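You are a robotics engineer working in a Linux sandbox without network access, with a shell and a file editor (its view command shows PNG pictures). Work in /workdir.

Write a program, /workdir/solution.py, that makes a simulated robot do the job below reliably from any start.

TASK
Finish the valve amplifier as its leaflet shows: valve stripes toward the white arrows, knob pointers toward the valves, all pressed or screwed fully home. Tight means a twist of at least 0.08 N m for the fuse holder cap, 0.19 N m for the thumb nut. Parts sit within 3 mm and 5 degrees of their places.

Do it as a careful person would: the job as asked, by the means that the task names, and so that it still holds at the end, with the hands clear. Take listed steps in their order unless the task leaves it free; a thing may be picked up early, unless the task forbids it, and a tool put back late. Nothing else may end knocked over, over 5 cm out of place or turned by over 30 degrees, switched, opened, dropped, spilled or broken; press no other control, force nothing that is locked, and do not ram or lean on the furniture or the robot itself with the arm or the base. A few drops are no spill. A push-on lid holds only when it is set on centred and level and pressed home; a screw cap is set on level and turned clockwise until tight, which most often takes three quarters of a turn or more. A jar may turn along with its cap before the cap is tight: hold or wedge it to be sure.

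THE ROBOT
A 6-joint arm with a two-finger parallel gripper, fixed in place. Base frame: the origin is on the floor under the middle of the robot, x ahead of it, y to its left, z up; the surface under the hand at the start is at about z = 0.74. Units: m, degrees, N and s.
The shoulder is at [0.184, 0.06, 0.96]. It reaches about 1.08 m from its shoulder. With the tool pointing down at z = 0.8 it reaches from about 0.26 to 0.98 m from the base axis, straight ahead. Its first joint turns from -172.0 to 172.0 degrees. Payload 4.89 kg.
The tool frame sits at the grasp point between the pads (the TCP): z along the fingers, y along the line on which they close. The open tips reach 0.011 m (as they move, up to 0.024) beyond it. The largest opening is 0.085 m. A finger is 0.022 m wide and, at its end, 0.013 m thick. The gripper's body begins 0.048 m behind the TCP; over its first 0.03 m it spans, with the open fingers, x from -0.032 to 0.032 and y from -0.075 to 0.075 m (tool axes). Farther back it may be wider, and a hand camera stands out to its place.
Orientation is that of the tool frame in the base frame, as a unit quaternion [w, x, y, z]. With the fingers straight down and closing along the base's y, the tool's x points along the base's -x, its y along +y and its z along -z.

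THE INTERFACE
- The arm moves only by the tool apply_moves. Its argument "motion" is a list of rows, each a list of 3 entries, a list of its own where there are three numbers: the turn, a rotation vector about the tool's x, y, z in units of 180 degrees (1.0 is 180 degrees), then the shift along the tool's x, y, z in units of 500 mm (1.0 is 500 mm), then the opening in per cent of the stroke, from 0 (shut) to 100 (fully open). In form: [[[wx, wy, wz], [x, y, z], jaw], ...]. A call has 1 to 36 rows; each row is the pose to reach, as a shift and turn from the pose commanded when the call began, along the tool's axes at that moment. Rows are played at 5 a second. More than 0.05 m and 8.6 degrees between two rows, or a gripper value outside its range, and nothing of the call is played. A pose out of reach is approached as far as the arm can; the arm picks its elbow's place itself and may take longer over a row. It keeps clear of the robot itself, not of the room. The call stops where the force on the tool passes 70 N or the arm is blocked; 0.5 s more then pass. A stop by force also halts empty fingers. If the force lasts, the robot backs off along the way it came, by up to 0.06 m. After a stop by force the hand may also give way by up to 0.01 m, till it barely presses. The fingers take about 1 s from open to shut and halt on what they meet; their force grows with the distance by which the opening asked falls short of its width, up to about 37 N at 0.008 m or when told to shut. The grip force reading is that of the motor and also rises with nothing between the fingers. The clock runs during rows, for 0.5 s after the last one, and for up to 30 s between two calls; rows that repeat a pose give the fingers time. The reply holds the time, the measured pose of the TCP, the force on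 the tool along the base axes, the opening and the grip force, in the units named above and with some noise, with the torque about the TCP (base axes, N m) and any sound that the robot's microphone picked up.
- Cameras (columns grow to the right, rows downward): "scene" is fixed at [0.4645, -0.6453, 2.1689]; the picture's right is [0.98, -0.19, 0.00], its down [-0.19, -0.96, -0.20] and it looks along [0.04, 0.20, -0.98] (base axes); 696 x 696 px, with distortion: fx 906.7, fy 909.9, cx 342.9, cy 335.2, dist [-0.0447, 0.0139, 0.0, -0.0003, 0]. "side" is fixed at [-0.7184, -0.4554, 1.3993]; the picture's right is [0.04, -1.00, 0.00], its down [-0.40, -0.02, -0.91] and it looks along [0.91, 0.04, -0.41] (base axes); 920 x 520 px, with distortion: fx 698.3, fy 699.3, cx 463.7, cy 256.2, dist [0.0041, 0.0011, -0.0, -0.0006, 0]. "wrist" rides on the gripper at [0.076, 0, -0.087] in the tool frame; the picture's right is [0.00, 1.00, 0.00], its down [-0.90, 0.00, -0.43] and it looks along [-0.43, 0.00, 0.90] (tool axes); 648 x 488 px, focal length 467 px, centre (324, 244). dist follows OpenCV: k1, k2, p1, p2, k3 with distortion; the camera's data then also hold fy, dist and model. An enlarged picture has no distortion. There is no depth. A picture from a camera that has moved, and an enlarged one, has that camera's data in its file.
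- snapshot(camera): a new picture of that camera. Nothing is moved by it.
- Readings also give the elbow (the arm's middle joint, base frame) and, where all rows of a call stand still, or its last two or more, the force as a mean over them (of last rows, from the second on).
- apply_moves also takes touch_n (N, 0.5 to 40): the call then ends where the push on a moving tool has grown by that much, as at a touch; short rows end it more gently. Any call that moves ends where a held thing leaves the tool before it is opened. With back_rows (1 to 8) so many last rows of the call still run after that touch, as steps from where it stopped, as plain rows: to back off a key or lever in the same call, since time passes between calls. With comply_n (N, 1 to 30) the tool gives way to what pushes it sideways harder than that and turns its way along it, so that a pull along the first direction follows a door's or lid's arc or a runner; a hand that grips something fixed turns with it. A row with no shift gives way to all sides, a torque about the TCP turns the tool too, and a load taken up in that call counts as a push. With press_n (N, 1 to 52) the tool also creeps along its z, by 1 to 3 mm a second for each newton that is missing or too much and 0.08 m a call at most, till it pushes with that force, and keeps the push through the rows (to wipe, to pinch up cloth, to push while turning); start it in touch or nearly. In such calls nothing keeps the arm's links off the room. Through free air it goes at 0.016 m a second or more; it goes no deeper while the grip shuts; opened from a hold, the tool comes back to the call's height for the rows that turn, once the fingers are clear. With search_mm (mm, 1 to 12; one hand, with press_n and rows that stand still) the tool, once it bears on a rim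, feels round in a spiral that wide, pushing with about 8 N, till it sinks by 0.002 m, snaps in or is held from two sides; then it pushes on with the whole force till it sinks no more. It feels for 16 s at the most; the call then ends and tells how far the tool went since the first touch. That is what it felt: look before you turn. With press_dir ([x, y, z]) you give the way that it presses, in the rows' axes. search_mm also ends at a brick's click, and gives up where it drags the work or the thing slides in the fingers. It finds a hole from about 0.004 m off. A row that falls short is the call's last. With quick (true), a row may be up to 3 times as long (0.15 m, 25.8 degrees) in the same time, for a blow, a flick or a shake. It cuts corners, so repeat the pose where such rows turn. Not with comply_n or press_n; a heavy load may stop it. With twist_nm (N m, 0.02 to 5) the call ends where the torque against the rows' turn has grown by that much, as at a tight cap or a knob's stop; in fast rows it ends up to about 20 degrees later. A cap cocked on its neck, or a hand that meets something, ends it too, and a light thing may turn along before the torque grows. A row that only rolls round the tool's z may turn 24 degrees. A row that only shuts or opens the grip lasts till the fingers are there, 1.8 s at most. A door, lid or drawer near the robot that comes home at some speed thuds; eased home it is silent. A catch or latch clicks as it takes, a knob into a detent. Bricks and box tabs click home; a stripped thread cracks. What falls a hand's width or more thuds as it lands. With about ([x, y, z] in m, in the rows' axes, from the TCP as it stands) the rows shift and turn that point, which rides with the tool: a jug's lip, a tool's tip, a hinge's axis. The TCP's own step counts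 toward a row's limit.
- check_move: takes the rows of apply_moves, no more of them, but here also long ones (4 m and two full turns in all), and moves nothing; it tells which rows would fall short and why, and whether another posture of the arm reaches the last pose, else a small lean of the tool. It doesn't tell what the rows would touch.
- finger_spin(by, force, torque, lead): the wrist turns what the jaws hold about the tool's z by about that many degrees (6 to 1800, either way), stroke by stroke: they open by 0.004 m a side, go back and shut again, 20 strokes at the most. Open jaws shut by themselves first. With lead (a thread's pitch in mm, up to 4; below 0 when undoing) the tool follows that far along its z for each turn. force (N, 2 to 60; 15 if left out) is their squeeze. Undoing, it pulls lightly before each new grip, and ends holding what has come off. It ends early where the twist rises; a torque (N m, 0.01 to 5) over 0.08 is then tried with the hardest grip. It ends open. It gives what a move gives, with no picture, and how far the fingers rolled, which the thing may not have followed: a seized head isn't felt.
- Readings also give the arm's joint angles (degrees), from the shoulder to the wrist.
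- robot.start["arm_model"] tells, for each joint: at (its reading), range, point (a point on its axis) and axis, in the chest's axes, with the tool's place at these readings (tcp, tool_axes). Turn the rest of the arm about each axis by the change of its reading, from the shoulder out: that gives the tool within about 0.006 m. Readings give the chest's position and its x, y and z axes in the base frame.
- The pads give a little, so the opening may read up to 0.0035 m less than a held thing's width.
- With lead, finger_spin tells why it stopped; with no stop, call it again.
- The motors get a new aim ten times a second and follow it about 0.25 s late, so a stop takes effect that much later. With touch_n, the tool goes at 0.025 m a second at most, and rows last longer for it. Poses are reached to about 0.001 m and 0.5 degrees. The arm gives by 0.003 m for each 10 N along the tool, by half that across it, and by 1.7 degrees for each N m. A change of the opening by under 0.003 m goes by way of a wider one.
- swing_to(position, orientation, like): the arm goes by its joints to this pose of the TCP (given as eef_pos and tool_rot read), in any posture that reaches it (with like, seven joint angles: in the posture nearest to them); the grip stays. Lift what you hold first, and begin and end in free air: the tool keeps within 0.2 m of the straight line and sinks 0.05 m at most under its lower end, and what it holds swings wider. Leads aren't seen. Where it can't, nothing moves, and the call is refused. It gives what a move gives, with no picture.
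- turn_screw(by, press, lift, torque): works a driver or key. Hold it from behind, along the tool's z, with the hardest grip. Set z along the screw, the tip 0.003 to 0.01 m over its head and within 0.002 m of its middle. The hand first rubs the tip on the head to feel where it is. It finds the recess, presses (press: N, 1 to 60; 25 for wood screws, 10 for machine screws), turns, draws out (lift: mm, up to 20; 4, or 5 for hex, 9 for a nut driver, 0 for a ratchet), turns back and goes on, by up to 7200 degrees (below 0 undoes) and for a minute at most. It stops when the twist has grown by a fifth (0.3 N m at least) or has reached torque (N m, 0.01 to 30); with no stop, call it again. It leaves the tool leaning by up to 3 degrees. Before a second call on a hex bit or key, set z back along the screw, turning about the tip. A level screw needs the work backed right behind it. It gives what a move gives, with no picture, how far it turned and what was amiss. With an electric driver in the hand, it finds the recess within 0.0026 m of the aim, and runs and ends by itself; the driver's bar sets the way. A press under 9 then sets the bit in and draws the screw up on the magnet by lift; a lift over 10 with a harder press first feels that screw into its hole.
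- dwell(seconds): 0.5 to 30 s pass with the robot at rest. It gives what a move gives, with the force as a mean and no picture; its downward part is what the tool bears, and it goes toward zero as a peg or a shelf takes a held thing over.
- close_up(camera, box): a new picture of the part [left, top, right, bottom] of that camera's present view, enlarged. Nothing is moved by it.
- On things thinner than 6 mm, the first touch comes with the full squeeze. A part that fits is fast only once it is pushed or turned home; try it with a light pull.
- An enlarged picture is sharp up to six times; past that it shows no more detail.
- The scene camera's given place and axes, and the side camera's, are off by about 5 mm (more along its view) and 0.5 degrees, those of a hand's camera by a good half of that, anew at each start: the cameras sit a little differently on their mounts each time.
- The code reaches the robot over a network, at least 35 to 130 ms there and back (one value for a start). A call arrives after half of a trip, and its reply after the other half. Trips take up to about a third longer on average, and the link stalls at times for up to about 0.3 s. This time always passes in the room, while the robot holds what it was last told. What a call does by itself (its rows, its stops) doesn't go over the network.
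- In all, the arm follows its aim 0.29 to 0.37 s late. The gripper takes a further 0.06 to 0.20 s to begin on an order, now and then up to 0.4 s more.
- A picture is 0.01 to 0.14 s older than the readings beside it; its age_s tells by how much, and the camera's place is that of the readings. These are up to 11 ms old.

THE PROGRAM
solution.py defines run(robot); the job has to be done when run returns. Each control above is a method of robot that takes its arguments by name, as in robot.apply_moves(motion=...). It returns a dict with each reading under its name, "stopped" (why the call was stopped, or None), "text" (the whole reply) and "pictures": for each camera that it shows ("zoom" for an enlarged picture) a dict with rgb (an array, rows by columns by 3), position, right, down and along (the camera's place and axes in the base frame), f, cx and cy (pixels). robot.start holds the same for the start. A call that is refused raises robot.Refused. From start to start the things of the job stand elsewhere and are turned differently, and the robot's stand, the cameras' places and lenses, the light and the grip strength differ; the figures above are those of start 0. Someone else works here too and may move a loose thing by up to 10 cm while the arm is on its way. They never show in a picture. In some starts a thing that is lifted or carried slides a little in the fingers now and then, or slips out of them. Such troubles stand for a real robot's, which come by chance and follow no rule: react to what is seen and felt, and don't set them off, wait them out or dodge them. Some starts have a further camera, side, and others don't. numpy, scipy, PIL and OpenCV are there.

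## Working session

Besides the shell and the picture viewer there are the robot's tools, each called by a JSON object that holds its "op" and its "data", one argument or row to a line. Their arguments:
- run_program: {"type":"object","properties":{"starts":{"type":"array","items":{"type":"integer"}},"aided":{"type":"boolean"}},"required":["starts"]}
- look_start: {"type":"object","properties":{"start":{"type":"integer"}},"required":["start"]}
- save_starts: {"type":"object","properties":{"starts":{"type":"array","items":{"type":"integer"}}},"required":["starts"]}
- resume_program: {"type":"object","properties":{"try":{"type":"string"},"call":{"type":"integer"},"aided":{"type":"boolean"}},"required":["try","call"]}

Start 0 reads:
clock: 0.0
eef_pos: [0.4028, -0.4024, 1.0497]
tool_rot: [0.0, 0.0, 1.0, 0.0]
contact_force: [-0.2, -0.4, 0.0]
wrist_torque: [0.0, 0.03, -0.03]
gripper_width: 0.0852
grip_force: 0.1
joint angles: [-64.3, 4.1, 0.0, 99.5, 103.6, 90.0, -64.3]
elbow: [0.0786, -0.0246, 1.3836]
chest position: [-0.0, 0.0, 0.96]
chest axes: [[1.0, 0.0, 0.0], [0.0, 1.0, 0.0], [0.0, 0.0, 1.0]]
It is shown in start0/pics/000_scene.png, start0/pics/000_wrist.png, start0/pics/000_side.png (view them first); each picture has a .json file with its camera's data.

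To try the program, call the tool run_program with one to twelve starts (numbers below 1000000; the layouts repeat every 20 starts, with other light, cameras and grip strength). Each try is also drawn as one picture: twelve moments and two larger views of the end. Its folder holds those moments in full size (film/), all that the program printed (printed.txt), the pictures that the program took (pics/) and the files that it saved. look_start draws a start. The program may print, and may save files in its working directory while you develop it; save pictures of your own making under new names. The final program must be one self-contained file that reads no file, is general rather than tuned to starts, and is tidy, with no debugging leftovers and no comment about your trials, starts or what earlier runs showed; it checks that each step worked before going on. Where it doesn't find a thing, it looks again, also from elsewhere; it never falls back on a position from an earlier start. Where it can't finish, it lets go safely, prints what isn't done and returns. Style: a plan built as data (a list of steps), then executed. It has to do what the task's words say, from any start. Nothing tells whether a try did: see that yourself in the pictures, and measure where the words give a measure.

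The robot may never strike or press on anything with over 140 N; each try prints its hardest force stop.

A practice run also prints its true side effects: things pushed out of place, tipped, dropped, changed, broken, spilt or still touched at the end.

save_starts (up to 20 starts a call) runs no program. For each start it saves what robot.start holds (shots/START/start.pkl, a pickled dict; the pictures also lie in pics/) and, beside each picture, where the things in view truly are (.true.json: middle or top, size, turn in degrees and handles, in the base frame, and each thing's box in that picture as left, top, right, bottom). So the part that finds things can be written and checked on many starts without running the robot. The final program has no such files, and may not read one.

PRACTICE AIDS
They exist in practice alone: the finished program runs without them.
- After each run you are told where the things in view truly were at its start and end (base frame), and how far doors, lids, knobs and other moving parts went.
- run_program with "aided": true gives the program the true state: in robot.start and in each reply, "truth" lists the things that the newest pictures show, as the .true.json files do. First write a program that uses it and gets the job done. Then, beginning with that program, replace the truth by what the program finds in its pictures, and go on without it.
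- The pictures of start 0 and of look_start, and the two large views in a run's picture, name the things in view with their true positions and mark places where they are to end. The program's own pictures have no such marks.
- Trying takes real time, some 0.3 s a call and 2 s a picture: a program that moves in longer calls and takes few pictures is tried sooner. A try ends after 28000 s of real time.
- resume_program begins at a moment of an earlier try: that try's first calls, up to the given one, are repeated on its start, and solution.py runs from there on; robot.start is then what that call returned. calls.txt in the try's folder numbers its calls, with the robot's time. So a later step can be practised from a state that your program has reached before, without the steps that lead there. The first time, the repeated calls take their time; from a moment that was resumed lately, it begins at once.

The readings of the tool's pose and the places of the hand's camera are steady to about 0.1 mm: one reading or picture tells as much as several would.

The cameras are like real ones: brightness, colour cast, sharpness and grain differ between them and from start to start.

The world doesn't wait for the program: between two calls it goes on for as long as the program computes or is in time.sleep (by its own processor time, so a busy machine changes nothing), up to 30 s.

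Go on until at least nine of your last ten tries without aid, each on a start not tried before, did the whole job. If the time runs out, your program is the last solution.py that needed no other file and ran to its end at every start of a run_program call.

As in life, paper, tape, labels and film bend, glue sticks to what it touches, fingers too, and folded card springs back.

```bash
cd /workdir; ls -laR . | head -50; cat start0/pics/*.json; nproc; python3 -V
```

```text
.:
total 16
drwxr-xr-x  4 agent agent 4096 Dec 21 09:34 .
drwxr-xr-x 22 root  root  4096 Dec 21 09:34 ..
drwxr-xr-x  2 agent agent 4096 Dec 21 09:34 pics
drwxr-xr-x  3 agent agent 4096 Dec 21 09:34 start0

./pics:
total 8
drwxr-xr-x 2 agent agent 4096 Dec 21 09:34 .
drwxr-xr-x 4 agent agent 4096 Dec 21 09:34 ..

./start0:
total 12
drwxr-xr-x 3 agent agent 4096 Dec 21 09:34 .
drwxr-xr-x 4 agent agent 4096 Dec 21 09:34 ..
drwxr-xr-x 2 agent agent 4096 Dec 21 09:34 pics

./start0/pics:
total 1720
drwxr-xr-x 2 agent agent   4096 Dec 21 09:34 .
drwxr-xr-x 3 agent agent   4096 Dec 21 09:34 ..
-rw-r--r-- 1 agent agent    274 Jan  1  1970 000_scene.json
-rw-r--r-- 1 agent agent 673359 Jan  1  1970 000_scene.png
-rw-r--r-- 1 agent agent    274 Jan  1  1970 000_side.json
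-rw-r--r-- 1 agent agent 644380 Jan  1  1970 000_side.png
-rw-r--r-- 1 agent agent    193 Jan  1  1970 000_wrist.json
-rw-r--r-- 1 agent agent 413703 Jan  1  1970 000_wrist.png
{"position": [0.4645, -0.6453, 2.1689], "right": [0.9816, -0.1907, 0.0], "down": [-0.1867, -0.9609, -0.2043], "along": [0.039, 0.2005, -0.9789], "f": 906.7, "cx": 342.9, "cy": 335.2, "fy": 909.9, "dist": [-0.0447, 0.0139, 0.0, -0.0003, 0], "model": "radial", "age_s": 0.023}{"position": [-0.7184, -0.4554, 1.3993], "right": [0.0396, -0.9992, 0.0], "down": [-0.4047, -0.016, -0.9143], "along": [0.9136, 0.0362, -0.405], "f": 698.3, "cx": 463.7, "cy": 256.2, "fy": 699.3, "dist": [0.0041, 0.0011, -0.0, -0.0006, 0], "model": "radial", "age_s": 0.045}{"position": [0.3274, -0.4018, 1.136], "right": [-0.0018, 1.0, -0.0008], "down": [0.9028, 0.0019, 0.4301], "along": [0.4301, 0.0, -0.9028], "f": 467.4, "cx": 324.0, "cy": 244.0, "age_s": 0.017}2
Python 3.13.15
```

View /workdir/start0/pics/000_scene.png

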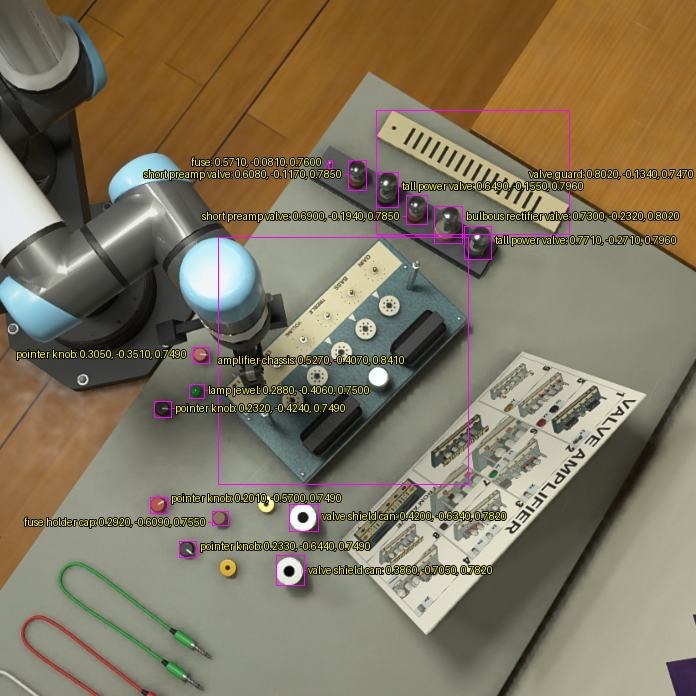

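View /workdir/start0/pics/000_wrist.png

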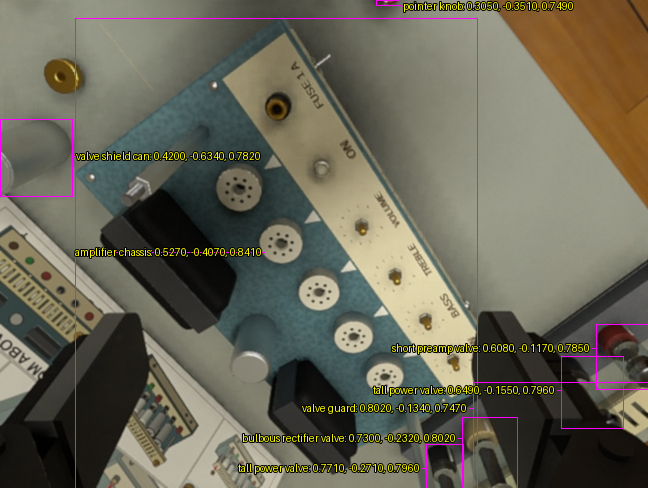

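View /workdir/start0/pics/000_side.png

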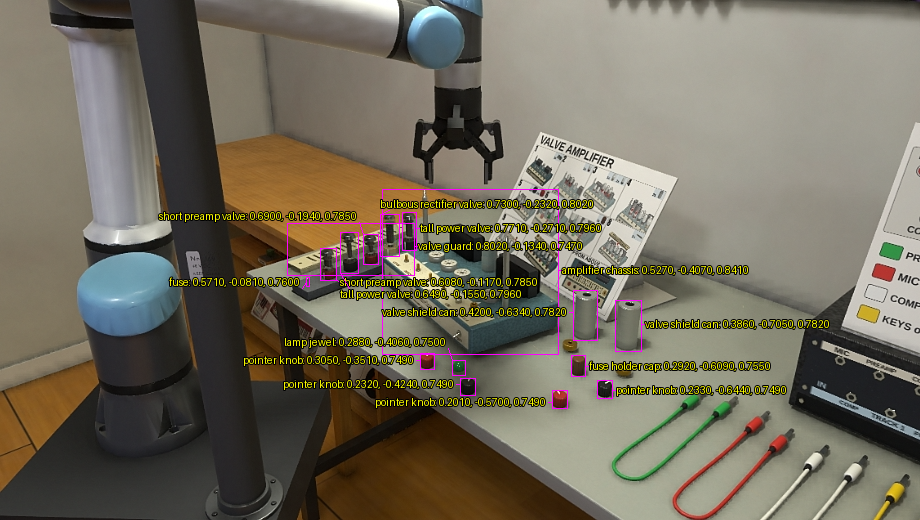

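{"op": "save_starts", "data": {
  "starts": [0,1,2,3,4,5,6,7,8,9,10,11,12,13,14,15,16,17,18,19]
}}

```text
shots/0: start.pkl, pics/000_scene.true.json, pics/000_wrist.true.json, pics/000_side.true.json
shots/1: start.pkl, pics/000_scene.true.json, pics/000_wrist.true.json, pics/000_side.true.json
shots/2: start.pkl, pics/000_scene.true.json, pics/000_wrist.true.json, pics/000_side.true.json
shots/3: start.pkl, pics/000_scene.true.json, pics/000_wrist.true.json, pics/000_side.true.json
shots/4: start.pkl, pics/000_scene.true.json, pics/000_wrist.true.json, pics/000_side.true.json
shots/5: start.pkl, pics/000_scene.true.json, pics/000_wrist.true.json, pics/000_side.true.json
shots/6: start.pkl, pics/000_scene.true.json, pics/000_wrist.true.json, pics/000_side.true.json
shots/7: start.pkl, pics/000_scene.true.json, pics/000_wrist.true.json, pics/000_side.true.json
shots/8: start.pkl, pics/000_scene.true.json, pics/000_wrist.true.json, pics/000_side.true.json
shots/9: start.pkl, pics/000_scene.true.json, pics/000_wrist.true.json, pics/000_side.true.json
shots/10: start.pkl, pics/000_scene.true.json, pics/000_wrist.true.json, pics/000_side.true.json
shots/11: start.pkl, pics/000_scene.true.json, pics/000_wrist.true.json, pics/000_side.true.json
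shots/12: start.pkl, pics/000_scene.true.json, pics/000_wrist.true.json, pics/000_side.true.json
shots/13: start.pkl, pics/000_scene.true.json, pics/000_wrist.true.json, pics/000_side.true.json
shots/14: start.pkl, pics/000_scene.true.json, pics/000_wrist.true.json, pics/000_side.true.json
shots/15: start.pkl, pics/000_scene.true.json, pics/000_wrist.true.json, pics/000_side.true.json
shots/16: start.pkl, pics/000_scene.true.json, pics/000_wrist.true.json, pics/000_side.true.json
shots/17: start.pkl, pics/000_scene.true.json, pics/000_wrist.true.json, pics/000_side.true.json
shots/18: start.pkl, pics/000_scene.true.json, pics/000_wrist.true.json, pics/000_side.true.json
shots/19: start.pkl, pics/000_scene.true.json, pics/000_wrist.true.json, pics/000_side.true.json
```

```bash
cd /workdir; ls -R shots | head -40; cat shots/0/pics/*scene*true.json; python3 -c "
import pickle
d=pickle.load(open('shots/0/start.pkl','rb'))
for k,v in d.items():
    if k!='pictures': print(k,':',v)
for k,v in d['pictures'].items(): print(k,{a:b for a,b in v.items() if a!='rgb'})
"; pip list 2>/dev/null
```

```text
shots:
0
1
10
11
12
13
14
15
16
17
18
19
2
3
4
5
6
7
8
9

shots/0:
pics
start.pkl

shots/0/pics:
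000_scene.json
000_scene.png
000_scene.true.json
000_side.json
000_side.png
000_side.true.json
000_wrist.json
000_wrist.png
000_wrist.true.json

shots/1:
pics
start.pkl
{"time_s": 0.0, "things": [{"name": "amplifier chassis", "centre": [0.527, -0.407, 0.841], "size": [0.36, 0.19, 0.203], "yaw": -147.0, "tilt": 0, "foot_top_z": [0.74, 0.943], "box": [218, 237, 468, 484]}, {"name": "fuse", "centre": [0.571, -0.081, 0.76], "size": [0.006, 0.006, 0.032], "yaw": -133.0, "tilt": 0, "foot_top_z": [0.744, 0.776], "box": [328, 160, 332, 168]}, {"name": "valve guard", "centre": [0.802, -0.134, 0.747], "size": [0.336, 0.054, 0.014], "yaw": -41.0, "tilt": 0, "foot_top_z": [0.74, 0.754], "box": [376, 110, 569, 234]}, {"name": "short preamp valve", "centre": [0.608, -0.117, 0.785], "size": [0.03, 0.03, 0.077], "yaw": -118.0, "tilt": 0, "foot_top_z": [0.747, 0.824], "box": [348, 160, 366, 190]}, {"name": "valve shield can", "centre": [0.42, -0.634, 0.782], "size": [0.04, 0.038, 0.084], "yaw": -123.0, "tilt": 0, "foot_top_z": [0.74, 0.824], "box": [289, 504, 318, 531]}, {"name": "short preamp valve", "centre": [0.69, -0.194, 0.785], "size": [0.03, 0.03, 0.077], "yaw": -153.0, "tilt": 0, "foot_top_z": [0.747, 0.824], "box": [406, 195, 427, 224]}, {"name": "valve shield can", "centre": [0.386, -0.705, 0.782], "size": [0.04, 0.038, 0.084], "yaw": -139.0, "tilt": 0, "foot_top_z": [0.74, 0.824], "box": [276, 555, 304, 585]}, {"name": "tall power valve", "centre": [0.649, -0.155, 0.796], "size": [0.032, 0.032, 0.099], "yaw": -158.0, "tilt": 0, "foot_top_z": [0.747, 0.846], "box": [376, 172, 398, 207]}, {"name": "tall power valve", "centre": [0.771, -0.271, 0.796], "size": [0.032, 0.032, 0.099], "yaw": -123.0, "tilt": 0, "foot_top_z": [0.747, 0.846], "box": [464, 226, 491, 259]}, {"name": "bulbous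 rectifier valve", "centre": [0.73, -0.232, 0.802], "size": [0.042, 0.042, 0.111], "yaw": -103.0, "tilt": 0, "foot_top_z": [0.747, 0.858], "box": [434, 206, 462, 243]}, {"name": "pointer knob", "centre": [0.305, -0.351, 0.749], "size": [0.024, 0.024, 0.019], "yaw": -106.0, "tilt": 0, "foot_top_z": [0.74, 0.759], "box": [193, 347, 209, 363]}, {"name": "pointer knob", "centre": [0.233, -0.644, 0.749], "size": [0.024, 0.024, 0.019], "yaw": -138.0, "tilt": 0, "foot_top_z": [0.74, 0.759], "box": [179, 541, 196, 557]}, {"name": "pointer knob", "centre": [0.232, -0.424, 0.749], "size": [0.024, 0.024, 0.019], "yaw": -108.0, "tilt": 0, "foot_top_z": [0.74, 0.759], "box": [154, 401, 171, 417]}, {"name": "pointer knob", "centre": [0.201, -0.57, 0.749], "size": [0.024, 0.024, 0.019], "yaw": -71.0, "tilt": 0, "foot_top_z": [0.74, 0.759], "box": [150, 497, 167, 513]}, {"name": "lamp jewel", "centre": [0.288, -0.406, 0.75], "size": [0.02, 0.02, 0.02], "yaw": -127.0, "tilt": 0, "foot_top_z": [0.74, 0.76], "box": [189, 384, 204, 398]}, {"name": "fuse holder cap", "centre": [0.292, -0.609, 0.755], "size": [0.022, 0.022, 0.03], "yaw": -100.0, "tilt": 0, "foot_top_z": [0.74, 0.769], "box": [212, 511, 228, 525]}]}stopped : None
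text : clock: 0.0
eef_pos: [0.4028, -0.4024, 1.0497]
tool_rot: [0.0, 0.0, 1.0, 0.0]
contact_force: [-0.2, -0.4, 0.0]
wrist_torque: [0.0, 0.03, -0.03]
gripper_width: 0.0852
grip_force: 0.1
joint angles: [-64.3, 4.1, 0.0, 99.5, 103.6, 90.0, -64.3]
elbow: [0.0786, -0.0246, 1.3836]
chest position: [-0.0, 0.0, 0.96]
chest axes: [[1.0, 0.0, 0.0], [0.0, 1.0, 0.0], [0.0, 0.0, 1.0]]
clock : 0.0
eef_pos : [0.4028, -0.4024, 1.0497]
tool_rot : [0.0, 0.0, 1.0, 0.0]
contact_force : [-0.2, -0.4, 0.0]
wrist_torque : [0.0, 0.03, -0.03]
gripper_width : 0.0852
grip_force : 0.1
joint angles : [-64.3, 4.1, 0.0, 99.5, 103.6, 90.0, -64.3]
elbow : [0.0786, -0.0246, 1.3836]
chest position : [-0.0, 0.0, 0.96]
chest axes : [[1.0, 0.0, 0.0], [0.0, 1.0, 0.0], [0.0, 0.0, 1.0]]
arm_model : {'at': [-64.26, 4.1, 0.0, 99.53, 103.63, 90.0, -64.26], 'range': [[-170.0, 170.0], [-95.0, 112.0], [0.0, 0.0], [2.0, 164.0], [-66.0, 273.0], [-170.0, 170.0], [-175.0, 175.0]], 'point': [[0.06, 0.0, 0.0], [0.1843, 0.0599, 0.0], [0.1843, 0.0599, 0.0], [0.0795, -0.0243, 0.4239], [0.245, -0.3675, 0.3315], [0.3594, -0.3123, 0.3315], [0.4028, -0.4024, 0.2316]], 'axis': [[0.0, 0.0, 1.0], [0.9008, 0.4343, 0.0], [0.0, 0.0, 0.0], [0.9008, 0.4343, 0.0], [-0.9008, -0.4343, 0.0], [-0.4343, 0.9008, -0.0001], [0.0001, -0.0001, -1.0]], 'slides': [False, False, False, False, False, False, False], 'tcp': [0.4028, -0.4024, 0.0895], 'tool_axes': [[-1.0, 0.0001, -0.0001], [0.0, 1.0, -0.0001], [0.0001, -0.0001, -1.0]]}
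scene {'position': array([ 0.4645, -0.6453,  2.1689]), 'right': array([ 0.9816, -0.1907,  0.    ]), 'down': array([-0.1867, -0.9609, -0.2043]), 'along': array([ 0.039 ,  0.2005, -0.9789]), 'f': 906.7, 'cx': 342.9, 'cy': 335.2, 'fy': 909.9, 'dist': array([-0.0447,  0.0139,  0.    , -0.0003,  0.    ]), 'model': 'radial', 'age_s': 0.023}
wrist {'position': array([ 0.3274, -0.4018,  1.136 ]), 'right': array([-1.8e-03,  1.0e+00, -8.0e-04]), 'down': array([0.9028, 0.0019, 0.4301]), 'along': array([ 0.4301,  0.    , -0.9028]), 'f': 467.4, 'cx': 324.0, 'cy': 244.0, 'age_s': 0.017}
side {'position': array([-0.7184, -0.4554,  1.3993]), 'right': array([ 0.0396, -0.9992,  0.    ]), 'down': array([-0.4047, -0.016 , -0.9143]), 'along': array([ 0.9136,  0.0362, -0.405 ]), 'f': 698.3, 'cx': 463.7, 'cy': 256.2, 'fy': 699.3, 'dist': array([ 0.0041,  0.0011, -0.    , -0.0006,  0.    ]), 'model': 'radial', 'age_s': 0.045}
```

```bash
cd /workdir; python3 -c "
import cv2,numpy as np, scipy
print(cv2.__version__, np.__version__, scipy.__version__)
for b in range(0,20,6):
    ims=[cv2.imread(f'shots/{i}/pics/000_scene.png') for i in range(b,min(b+6,20))]
    while len(ims)<6: ims.append(np.zeros_like(ims[0]))
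    print([i.shape for i in ims])
    cv2.imwrite(f'/tmp/m{b}.png',np.vstack([np.hstack(ims[:3]),np.hstack(ims[3:])]))
"; python3 -m pip list 2>/dev/null; which gcc g++ cc; free -g; python3 -c "import torch"; python3 -c "import sklearn"; python3 -c "import matplotlib"
```

```text
4.12.0 2.3.5 1.16.1
[(696, 696, 3), (696, 696, 3), (696, 696, 3), (696, 696, 3), (696, 696, 3), (696, 696, 3)]
[(696, 696, 3), (696, 696, 3), (696, 696, 3), (696, 696, 3), (696, 696, 3), (696, 696, 3)]
[(696, 696, 3), (696, 696, 3), (696, 696, 3), (696, 696, 3), (696, 696, 3), (696, 696, 3)]
[(696, 696, 3), (696, 696, 3), (696, 696, 3), (696, 696, 3), (696, 696, 3), (696, 696, 3)]
               total        used        free      shared  buff/cache   available
Mem:               3           0           3           0           0           3
Swap:              0           0           0which: no gcc in (/usr/local/sbin:/usr/local/bin:/usr/sbin:/usr/bin:/sbin:/bin)
which: no g++ in (/usr/local/sbin:/usr/local/bin:/usr/sbin:/usr/bin:/sbin:/bin)
which: no cc in (/usr/local/sbin:/usr/local/bin:/usr/sbin:/usr/bin:/sbin:/bin)
Traceback (most recent call last):
  File "<string>", line 1, in <module>
    import torch
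ModuleNotFoundError: No module named 'torch'
Traceback (most recent call last):
  File "<string>", line 1, in <module>
    import sklearn
ModuleNotFoundError: No module named 'sklearn'
Traceback (most recent call last):
  File "<string>", line 1, in <module>
    import matplotlib
ModuleNotFoundError: No module named 'matplotlib'
```

View /tmp/m0.png

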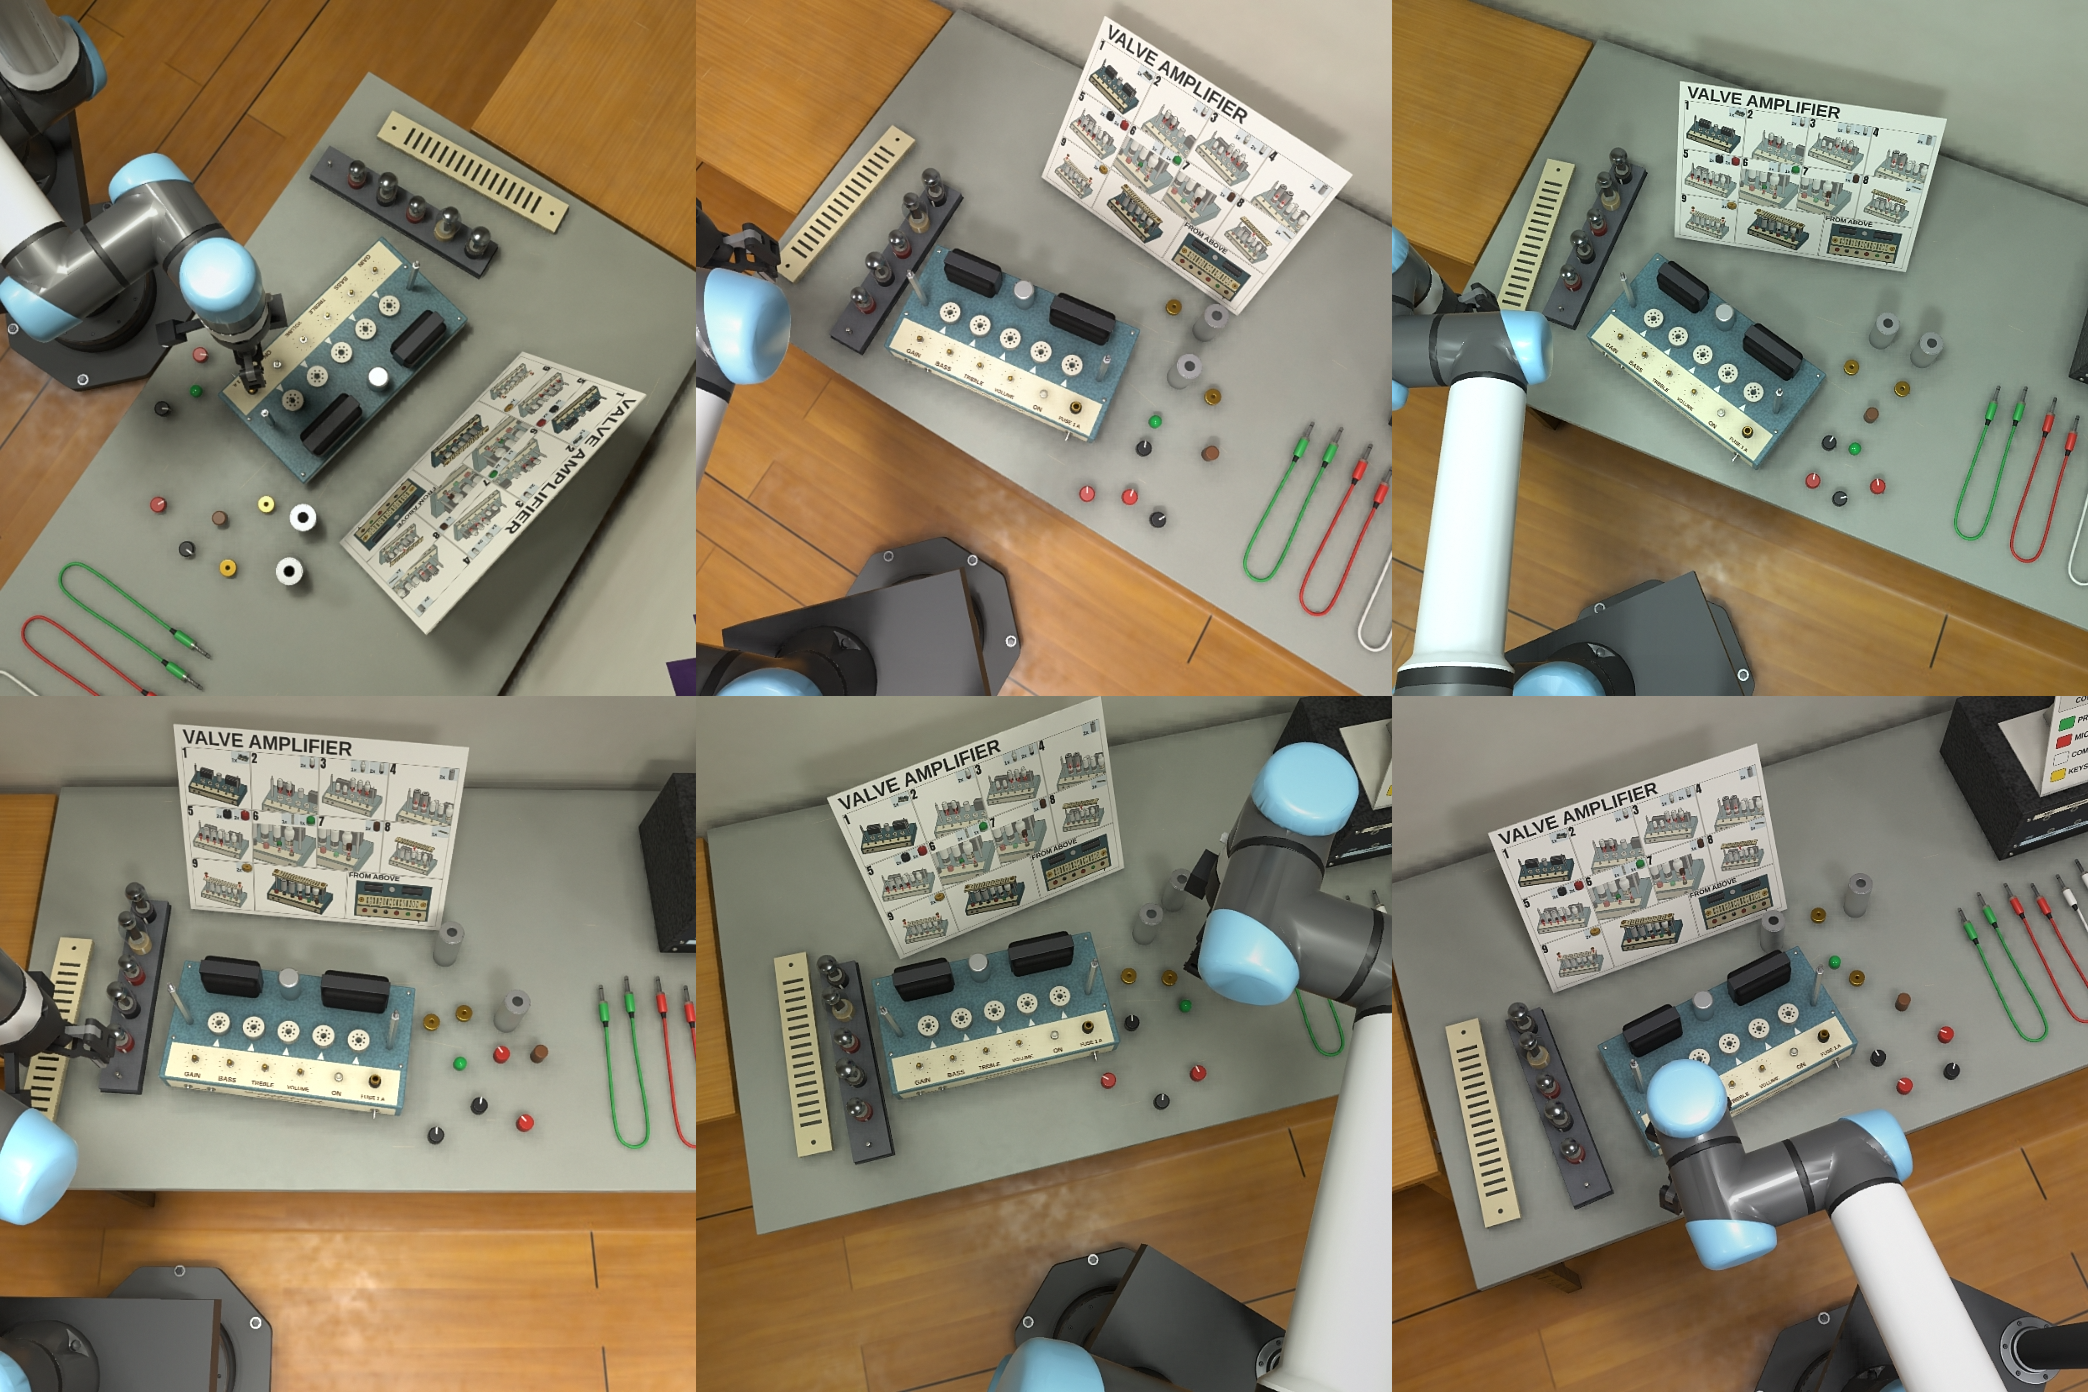

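View /tmp/m6.png

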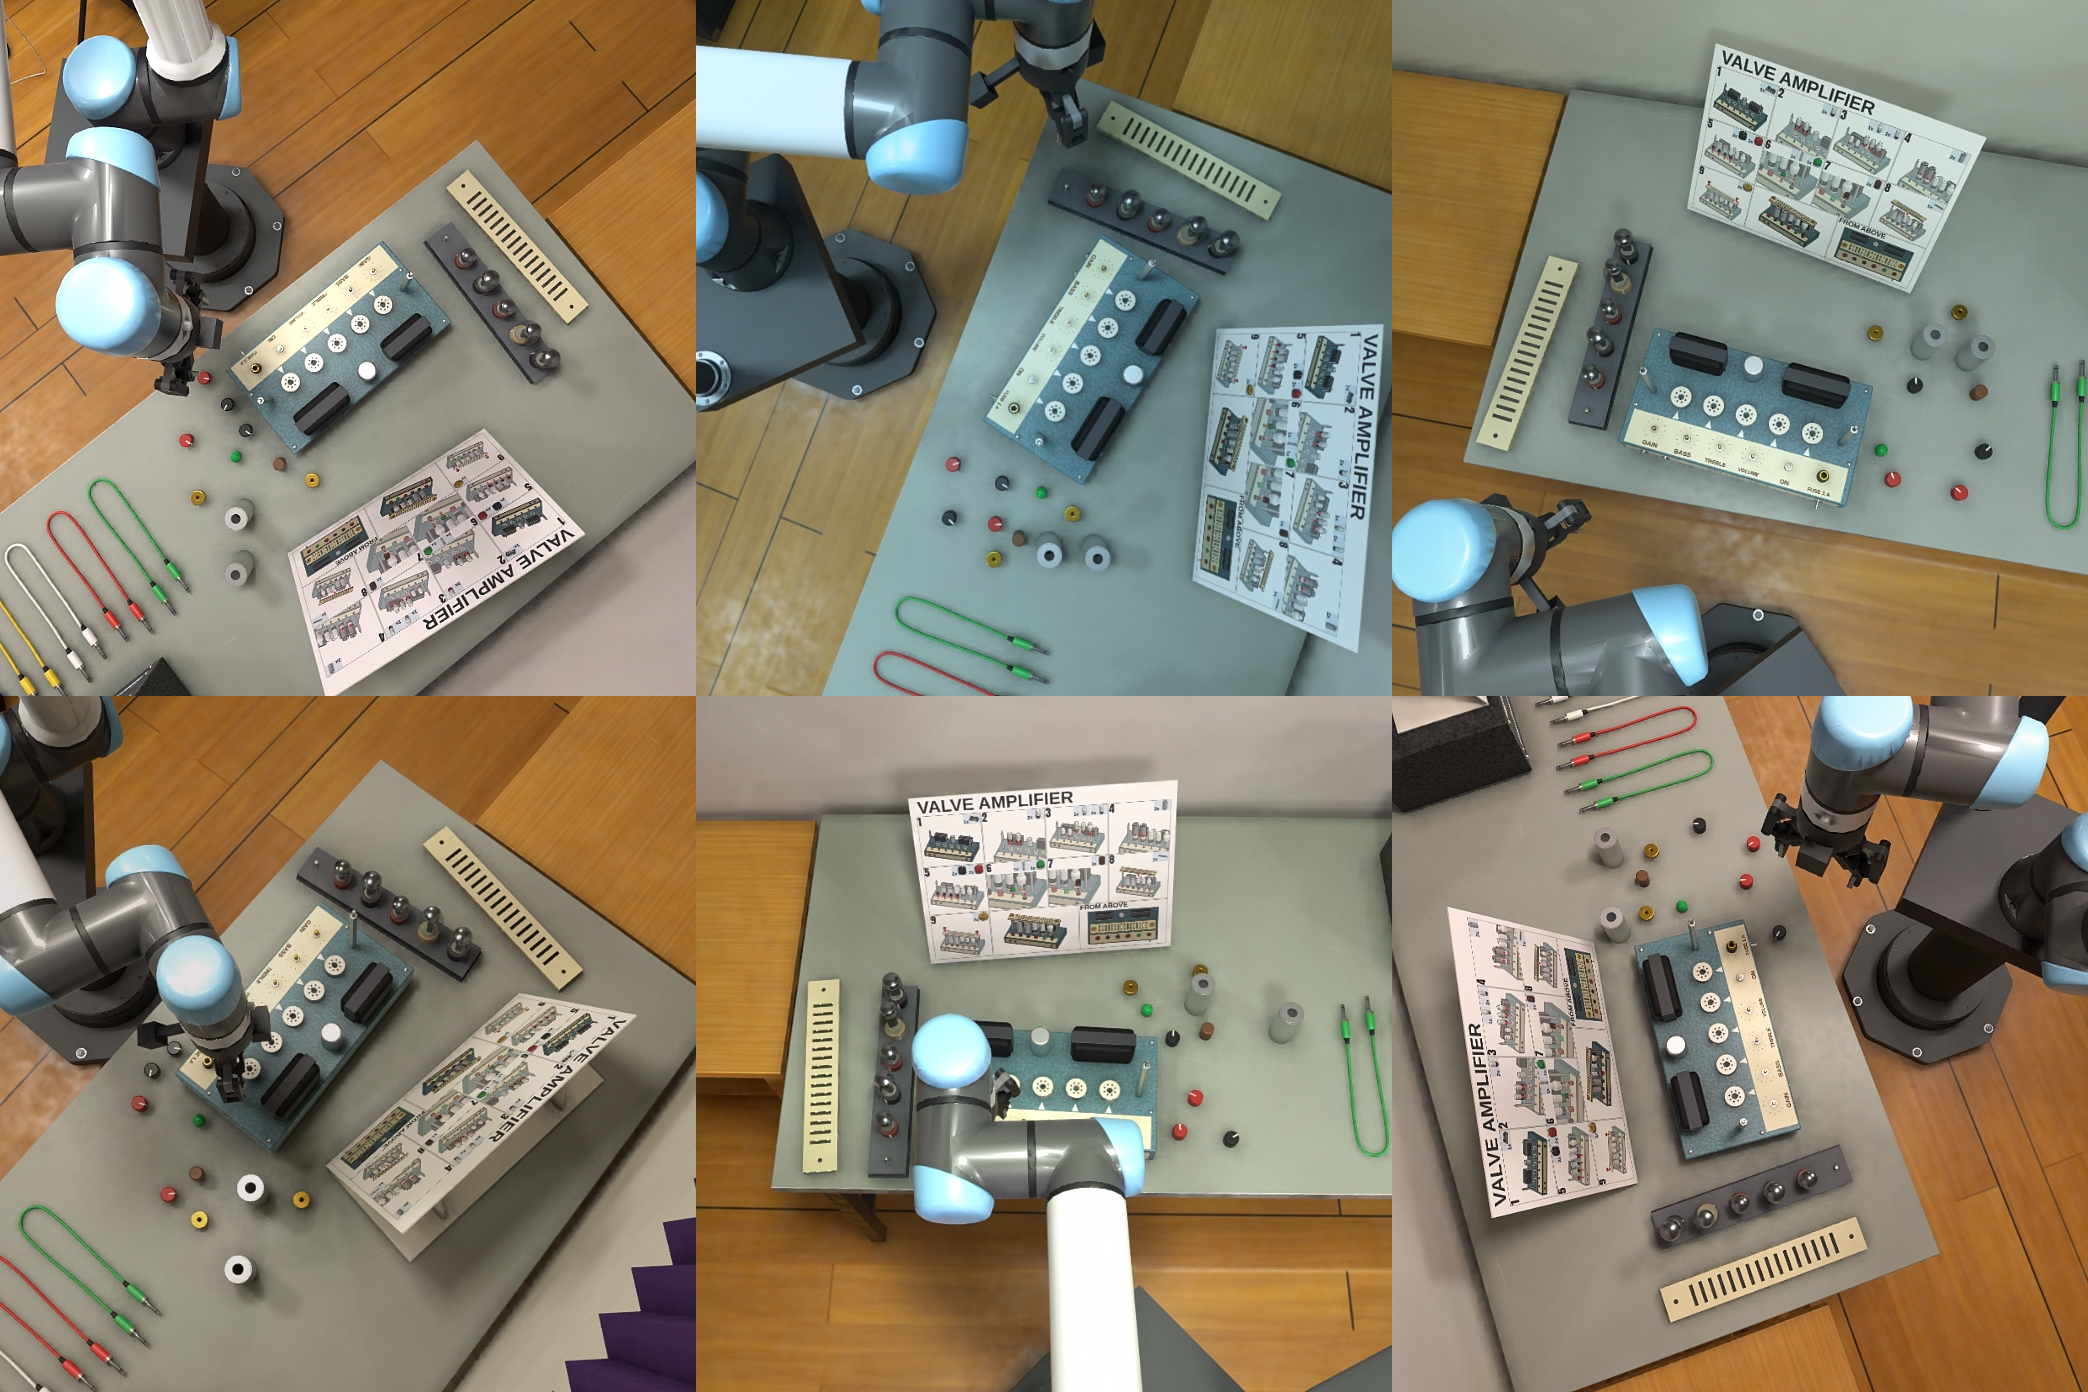

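View /tmp/m12.png

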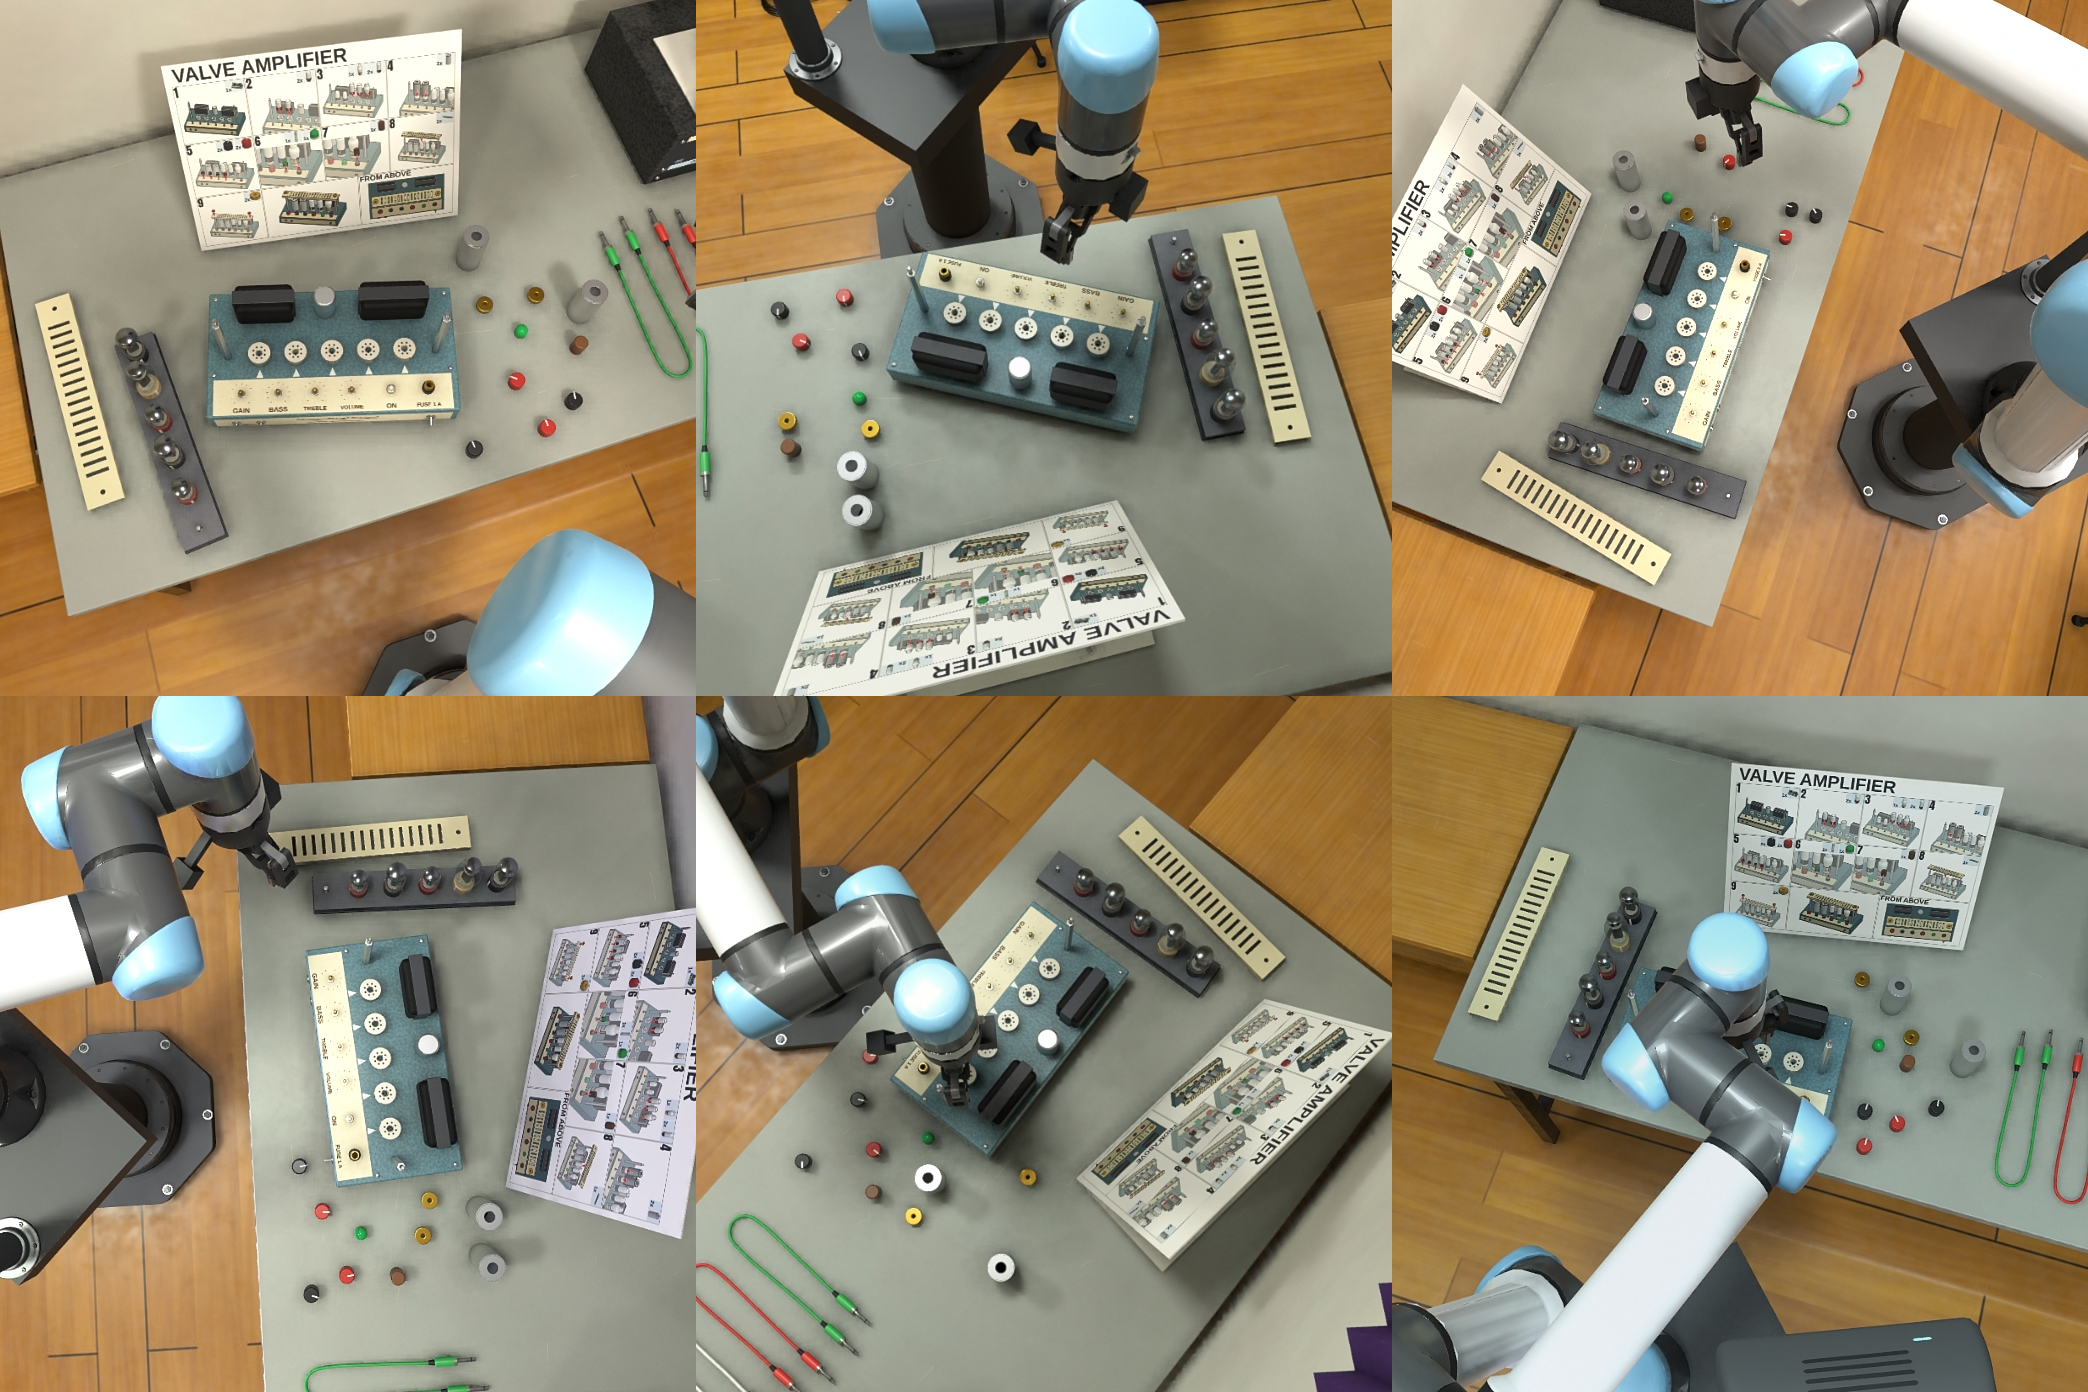

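```bash
cd /workdir; python3 -c "
import pickle,json,numpy as np
np.set_printoptions(precision=3,suppress=True,linewidth=200)
for i in range(20):
    d=pickle.load(open(f'shots/{i}/start.pkl','rb'))
    T={}
    th=json.load(open(f'shots/{i}/pics/000_scene.true.json'))['things']
    c=[t for t in th if t['name']=='amplifier chassis'][0]
    g=[t for t in th if t['name']=='valve guard']
    print(i,d['eef_pos'],d['tool_rot'],d['joint angles'],d['chest position'],'ch',c['centre'],c['yaw'],c['foot_top_z'],'g',g and (g[0]['centre'],g[0]['yaw']),len(th), d['pictures']['scene']['position'],d['pictures']['scene']['f'], list(d['pictures']))
"
```

```text
0 [0.4028, -0.4024, 1.0497] [0.0, 0.0, 1.0, 0.0] [-64.3, 4.1, 0.0, 99.5, 103.6, 90.0, -64.3] [-0.0, 0.0, 0.96] ch [0.527, -0.407, 0.841] -147.0 [0.74, 0.943] g ([0.802, -0.134, 0.747], -41.0) 16 [ 0.465 -0.645  2.169] 906.7 ['scene', 'wrist', 'side']
1 [0.535, -0.0665, 1.1032] [0.0, 0.0, 1.0, 0.0] [-24.2, -4.0, 0.0, 99.6, 95.7, 90.0, -24.2] [-0.0001, 0.0001, 0.96] ch [0.479, -0.37, 0.841] -128.0 [0.74, 0.943] g ([0.808, -0.141, 0.747], -49.0) 16 [ 0.201 -0.34   1.79 ] 650.8 ['scene', 'wrist', 'side']
2 [0.5588, -0.0447, 1.0622] [0.0, 0.0, 1.0, 0.0] [-20.7, -0.1, 0.0, 102.0, 101.9, 90.0, -20.6] [0.0, 0.0001, 0.9601] ch [0.474, -0.365, 0.841] -151.0 [0.74, 0.943] g ([0.804, -0.163, 0.747], -37.0) 16 [ 0.095 -0.271  2.12 ] 829.2 ['scene', 'wrist', 'side']
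3 [0.4282, -0.0589, 1.0165] [0.0, 0.0, 1.0, 0.0] [-30.2, -17.7, 0.0, 123.5, 105.7, 90.0, -30.2] [-0.0, 0.0, 0.9598] ch [0.539, -0.305, 0.841] -97.0 [0.74, 0.943] g ([0.549, 0.069, 0.747], -4.0) 16 [ 0.185 -0.387  1.79 ] 708.4 ['scene', 'wrist', 'side']
4 [0.3091, -0.5376, 1.1033] [0.0, 0.0, 1.0, 0.0] [-78.2, 11.7, 0.0, 82.8, 94.5, 90.0, -78.2] [-0.0, 0.0, 0.96] ch [0.541, -0.396, 0.841] -135.0 [0.74, 0.943] g ([0.779, -0.186, 0.747], -46.0) 16 [ 0.325 -0.161  1.841] 695.3 ['scene', 'wrist', 'side']
5 [0.4197, -0.1757, 1.0172] [0.0, 0.0, 1.0, -0.001] [-45.5, -13.3, 0.0, 120.2, 107.0, 90.1, -45.5] [-0.0001, 0.0001, 0.96] ch [0.487, -0.402, 0.841] -127.0 [0.74, 0.943] g ([0.792, -0.144, 0.747], -49.0) 16 [0.273 0.031 2.129] 906.7 ['scene', 'wrist', 'side']
6 [0.2786, -0.3733, 1.0934] [0.0, 0.0, 1.0, 0.0] [-77.7, -10.6, 0.0, 106.9, 96.2, 90.0, -77.7] [-0.0, -0.0, 0.9601] ch [0.456, -0.344, 0.841] -133.0 [0.74, 0.943] g ([0.762, -0.118, 0.747], -43.0) 16 [ 0.481 -0.413  1.853] 604.0 ['scene', 'wrist', 'side']
7 [0.5512, -0.1012, 1.1008] [0.0, 0.0, 1.0, 0.0] [-27.1, -0.8, 0.0, 97.0, 96.2, 90.0, -27.2] [0.0001, -0.0002, 0.96] ch [0.5, -0.395, 0.841] -147.0 [0.74, 0.943] g ([0.798, -0.153, 0.747], -53.0) 16 [ 0.405 -0.402  1.841] 649.5 ['scene', 'wrist', 'side']
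8 [0.4412, -0.0168, 1.0227] [0.001, 0.0, 1.0, -0.001] [-23.0, -16.6, 0.0, 121.8, 105.3, 90.0, -23.1] [0.0001, -0.0001, 0.96] ch [0.463, -0.331, 0.841] -141.0 [0.74, 0.943] g ([0.767, -0.101, 0.747], -51.0) 16 [ 0.315 -0.209  1.831] 685.1 ['scene', 'wrist', 'side']
9 [0.4095, -0.4958, 1.0526] [0.0, 0.0, 1.0, 0.0] [-67.6, 14.6, 0.0, 86.7, 101.3, 90.0, -67.6] [-0.0001, 0.0001, 0.96] ch [0.483, -0.394, 0.841] -134.0 [0.74, 0.943] g ([0.839, -0.219, 0.747], -56.0) 16 [ 0.513 -0.775  2.138] 892.1 ['scene', 'wrist', 'side']
10 [0.431, -0.1605, 1.0345] [0.0, 0.0, 1.0, 0.0] [-42.7, -13.4, 0.0, 117.7, 104.4, 90.0, -42.7] [0.0, 0.0, 0.96] ch [0.476, -0.328, 0.841] -138.0 [0.74, 0.943] g ([0.762, -0.097, 0.747], -40.0) 16 [0.13  0.004 2.115] 893.7 ['scene', 'wrist', 'side']
11 [0.3119, -0.3492, 1.1107] [0.0, 0.0, 1.0, 0.0] [-72.3, -11.1, 0.0, 104.7, 93.5, 90.0, -72.3] [-0.0, -0.0, 0.96] ch [0.513, -0.4, 0.841] -140.0 [0.74, 0.943] g ([0.814, -0.169, 0.747], -45.0) 16 [ 0.665 -0.303  1.866] 670.5 ['scene', 'wrist', 'side']
12 [0.1364, -0.62, 1.0557] [0.0, 0.0, 1.0, 0.0] [-95.4, 17.0, 0.0, 83.1, 100.1, 90.0, -95.4] [-0.0001, 0.0, 0.96] ch [0.522, -0.406, 0.841] -150.0 [0.74, 0.943] g ([0.83, -0.18, 0.747], -42.0) 16 [ 0.342 -0.074  1.859] 774.2 ['scene', 'wrist', 'side']
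13 [0.5162, -0.2927, 1.0452] [0.0, 0.0, 1.0, 0.0] [-47.0, 6.1, 0.0, 98.0, 104.1, 90.0, -47.0] [-0.0, 0.0, 0.9599] ch [0.483, -0.37, 0.841] -158.0 [0.74, 0.943] g ([0.767, -0.145, 0.747], -47.0) 16 [ 0.687 -0.648  1.753] 711.4 ['scene', 'wrist', 'side']
14 [0.3484, -0.5266, 1.0398] [0.0, 0.0, 1.0, 0.0] [-74.2, 14.1, 0.0, 89.2, 103.3, 90.0, -74.2] [-0.0, -0.0001, 0.9601] ch [0.512, -0.365, 0.841] -134.0 [0.74, 0.943] g ([0.802, -0.166, 0.747], -54.0) 16 [ 0.568 -0.06   1.802] 621.1 ['scene', 'wrist', 'side']
15 [0.5477, -0.1153, 1.0319] [0.0, 0.0, 1.0, 0.0] [-28.8, 0.9, 0.0, 105.5, 106.4, 90.0, -28.8] [-0.0001, -0.0, 0.9601] ch [0.488, -0.4, 0.841] -131.0 [0.74, 0.943] g ([0.745, -0.148, 0.747], -43.0) 16 [ 0.391 -0.398  1.83 ] 683.6 ['scene', 'wrist', 'side']
16 [0.4221, -0.4611, 1.0343] [0.0, 0.0, 1.0, 0.0] [-65.1, 12.4, 0.0, 92.2, 104.6, 90.0, -65.1] [0.0003, 0.0001, 0.96] ch [0.491, -0.382, 0.841] -133.0 [0.74, 0.943] g ([0.821, -0.184, 0.747], -52.0) 16 [ 0.498 -0.676  2.164] 906.7 ['scene', 'wrist', 'side']
17 [0.3323, -0.2988, 1.1091] [0.0, 0.0, 1.0, -0.001] [-67.0, -15.0, 0.0, 107.9, 92.9, 90.0, -67.0] [-0.0, -0.0, 0.96] ch [0.436, -0.354, 0.841] -134.0 [0.74, 0.943] g ([0.812, -0.141, 0.747], -46.0) 16 [ 0.01  -0.129  2.13 ] 892.4 ['scene', 'wrist', 'side']
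18 [0.2158, -0.4159, 1.0408] [0.0, 0.0, 1.0, 0.0] [-87.0, -7.6, 0.0, 112.1, 104.5, 90.0, -87.0] [0.0001, -0.0, 0.96] ch [0.5, -0.369, 0.841] -125.0 [0.74, 0.943] g ([0.788, -0.114, 0.747], -42.0) 16 [ 0.386 -0.089  1.81 ] 686.2 ['scene', 'wrist', 'side']
19 [0.2837, -0.3721, 1.0849] [0.0, 0.0, 1.0, 0.0] [-76.9, -10.2, 0.0, 107.8, 97.5, 90.0, -76.9] [0.0001, -0.0, 0.96] ch [0.493, -0.361, 0.841] -124.0 [0.74, 0.943] g ([0.827, -0.178, 0.747], -47.0) 16 [ 0.72  -0.411  1.812] 724.8 ['scene', 'wrist', 'side']
```

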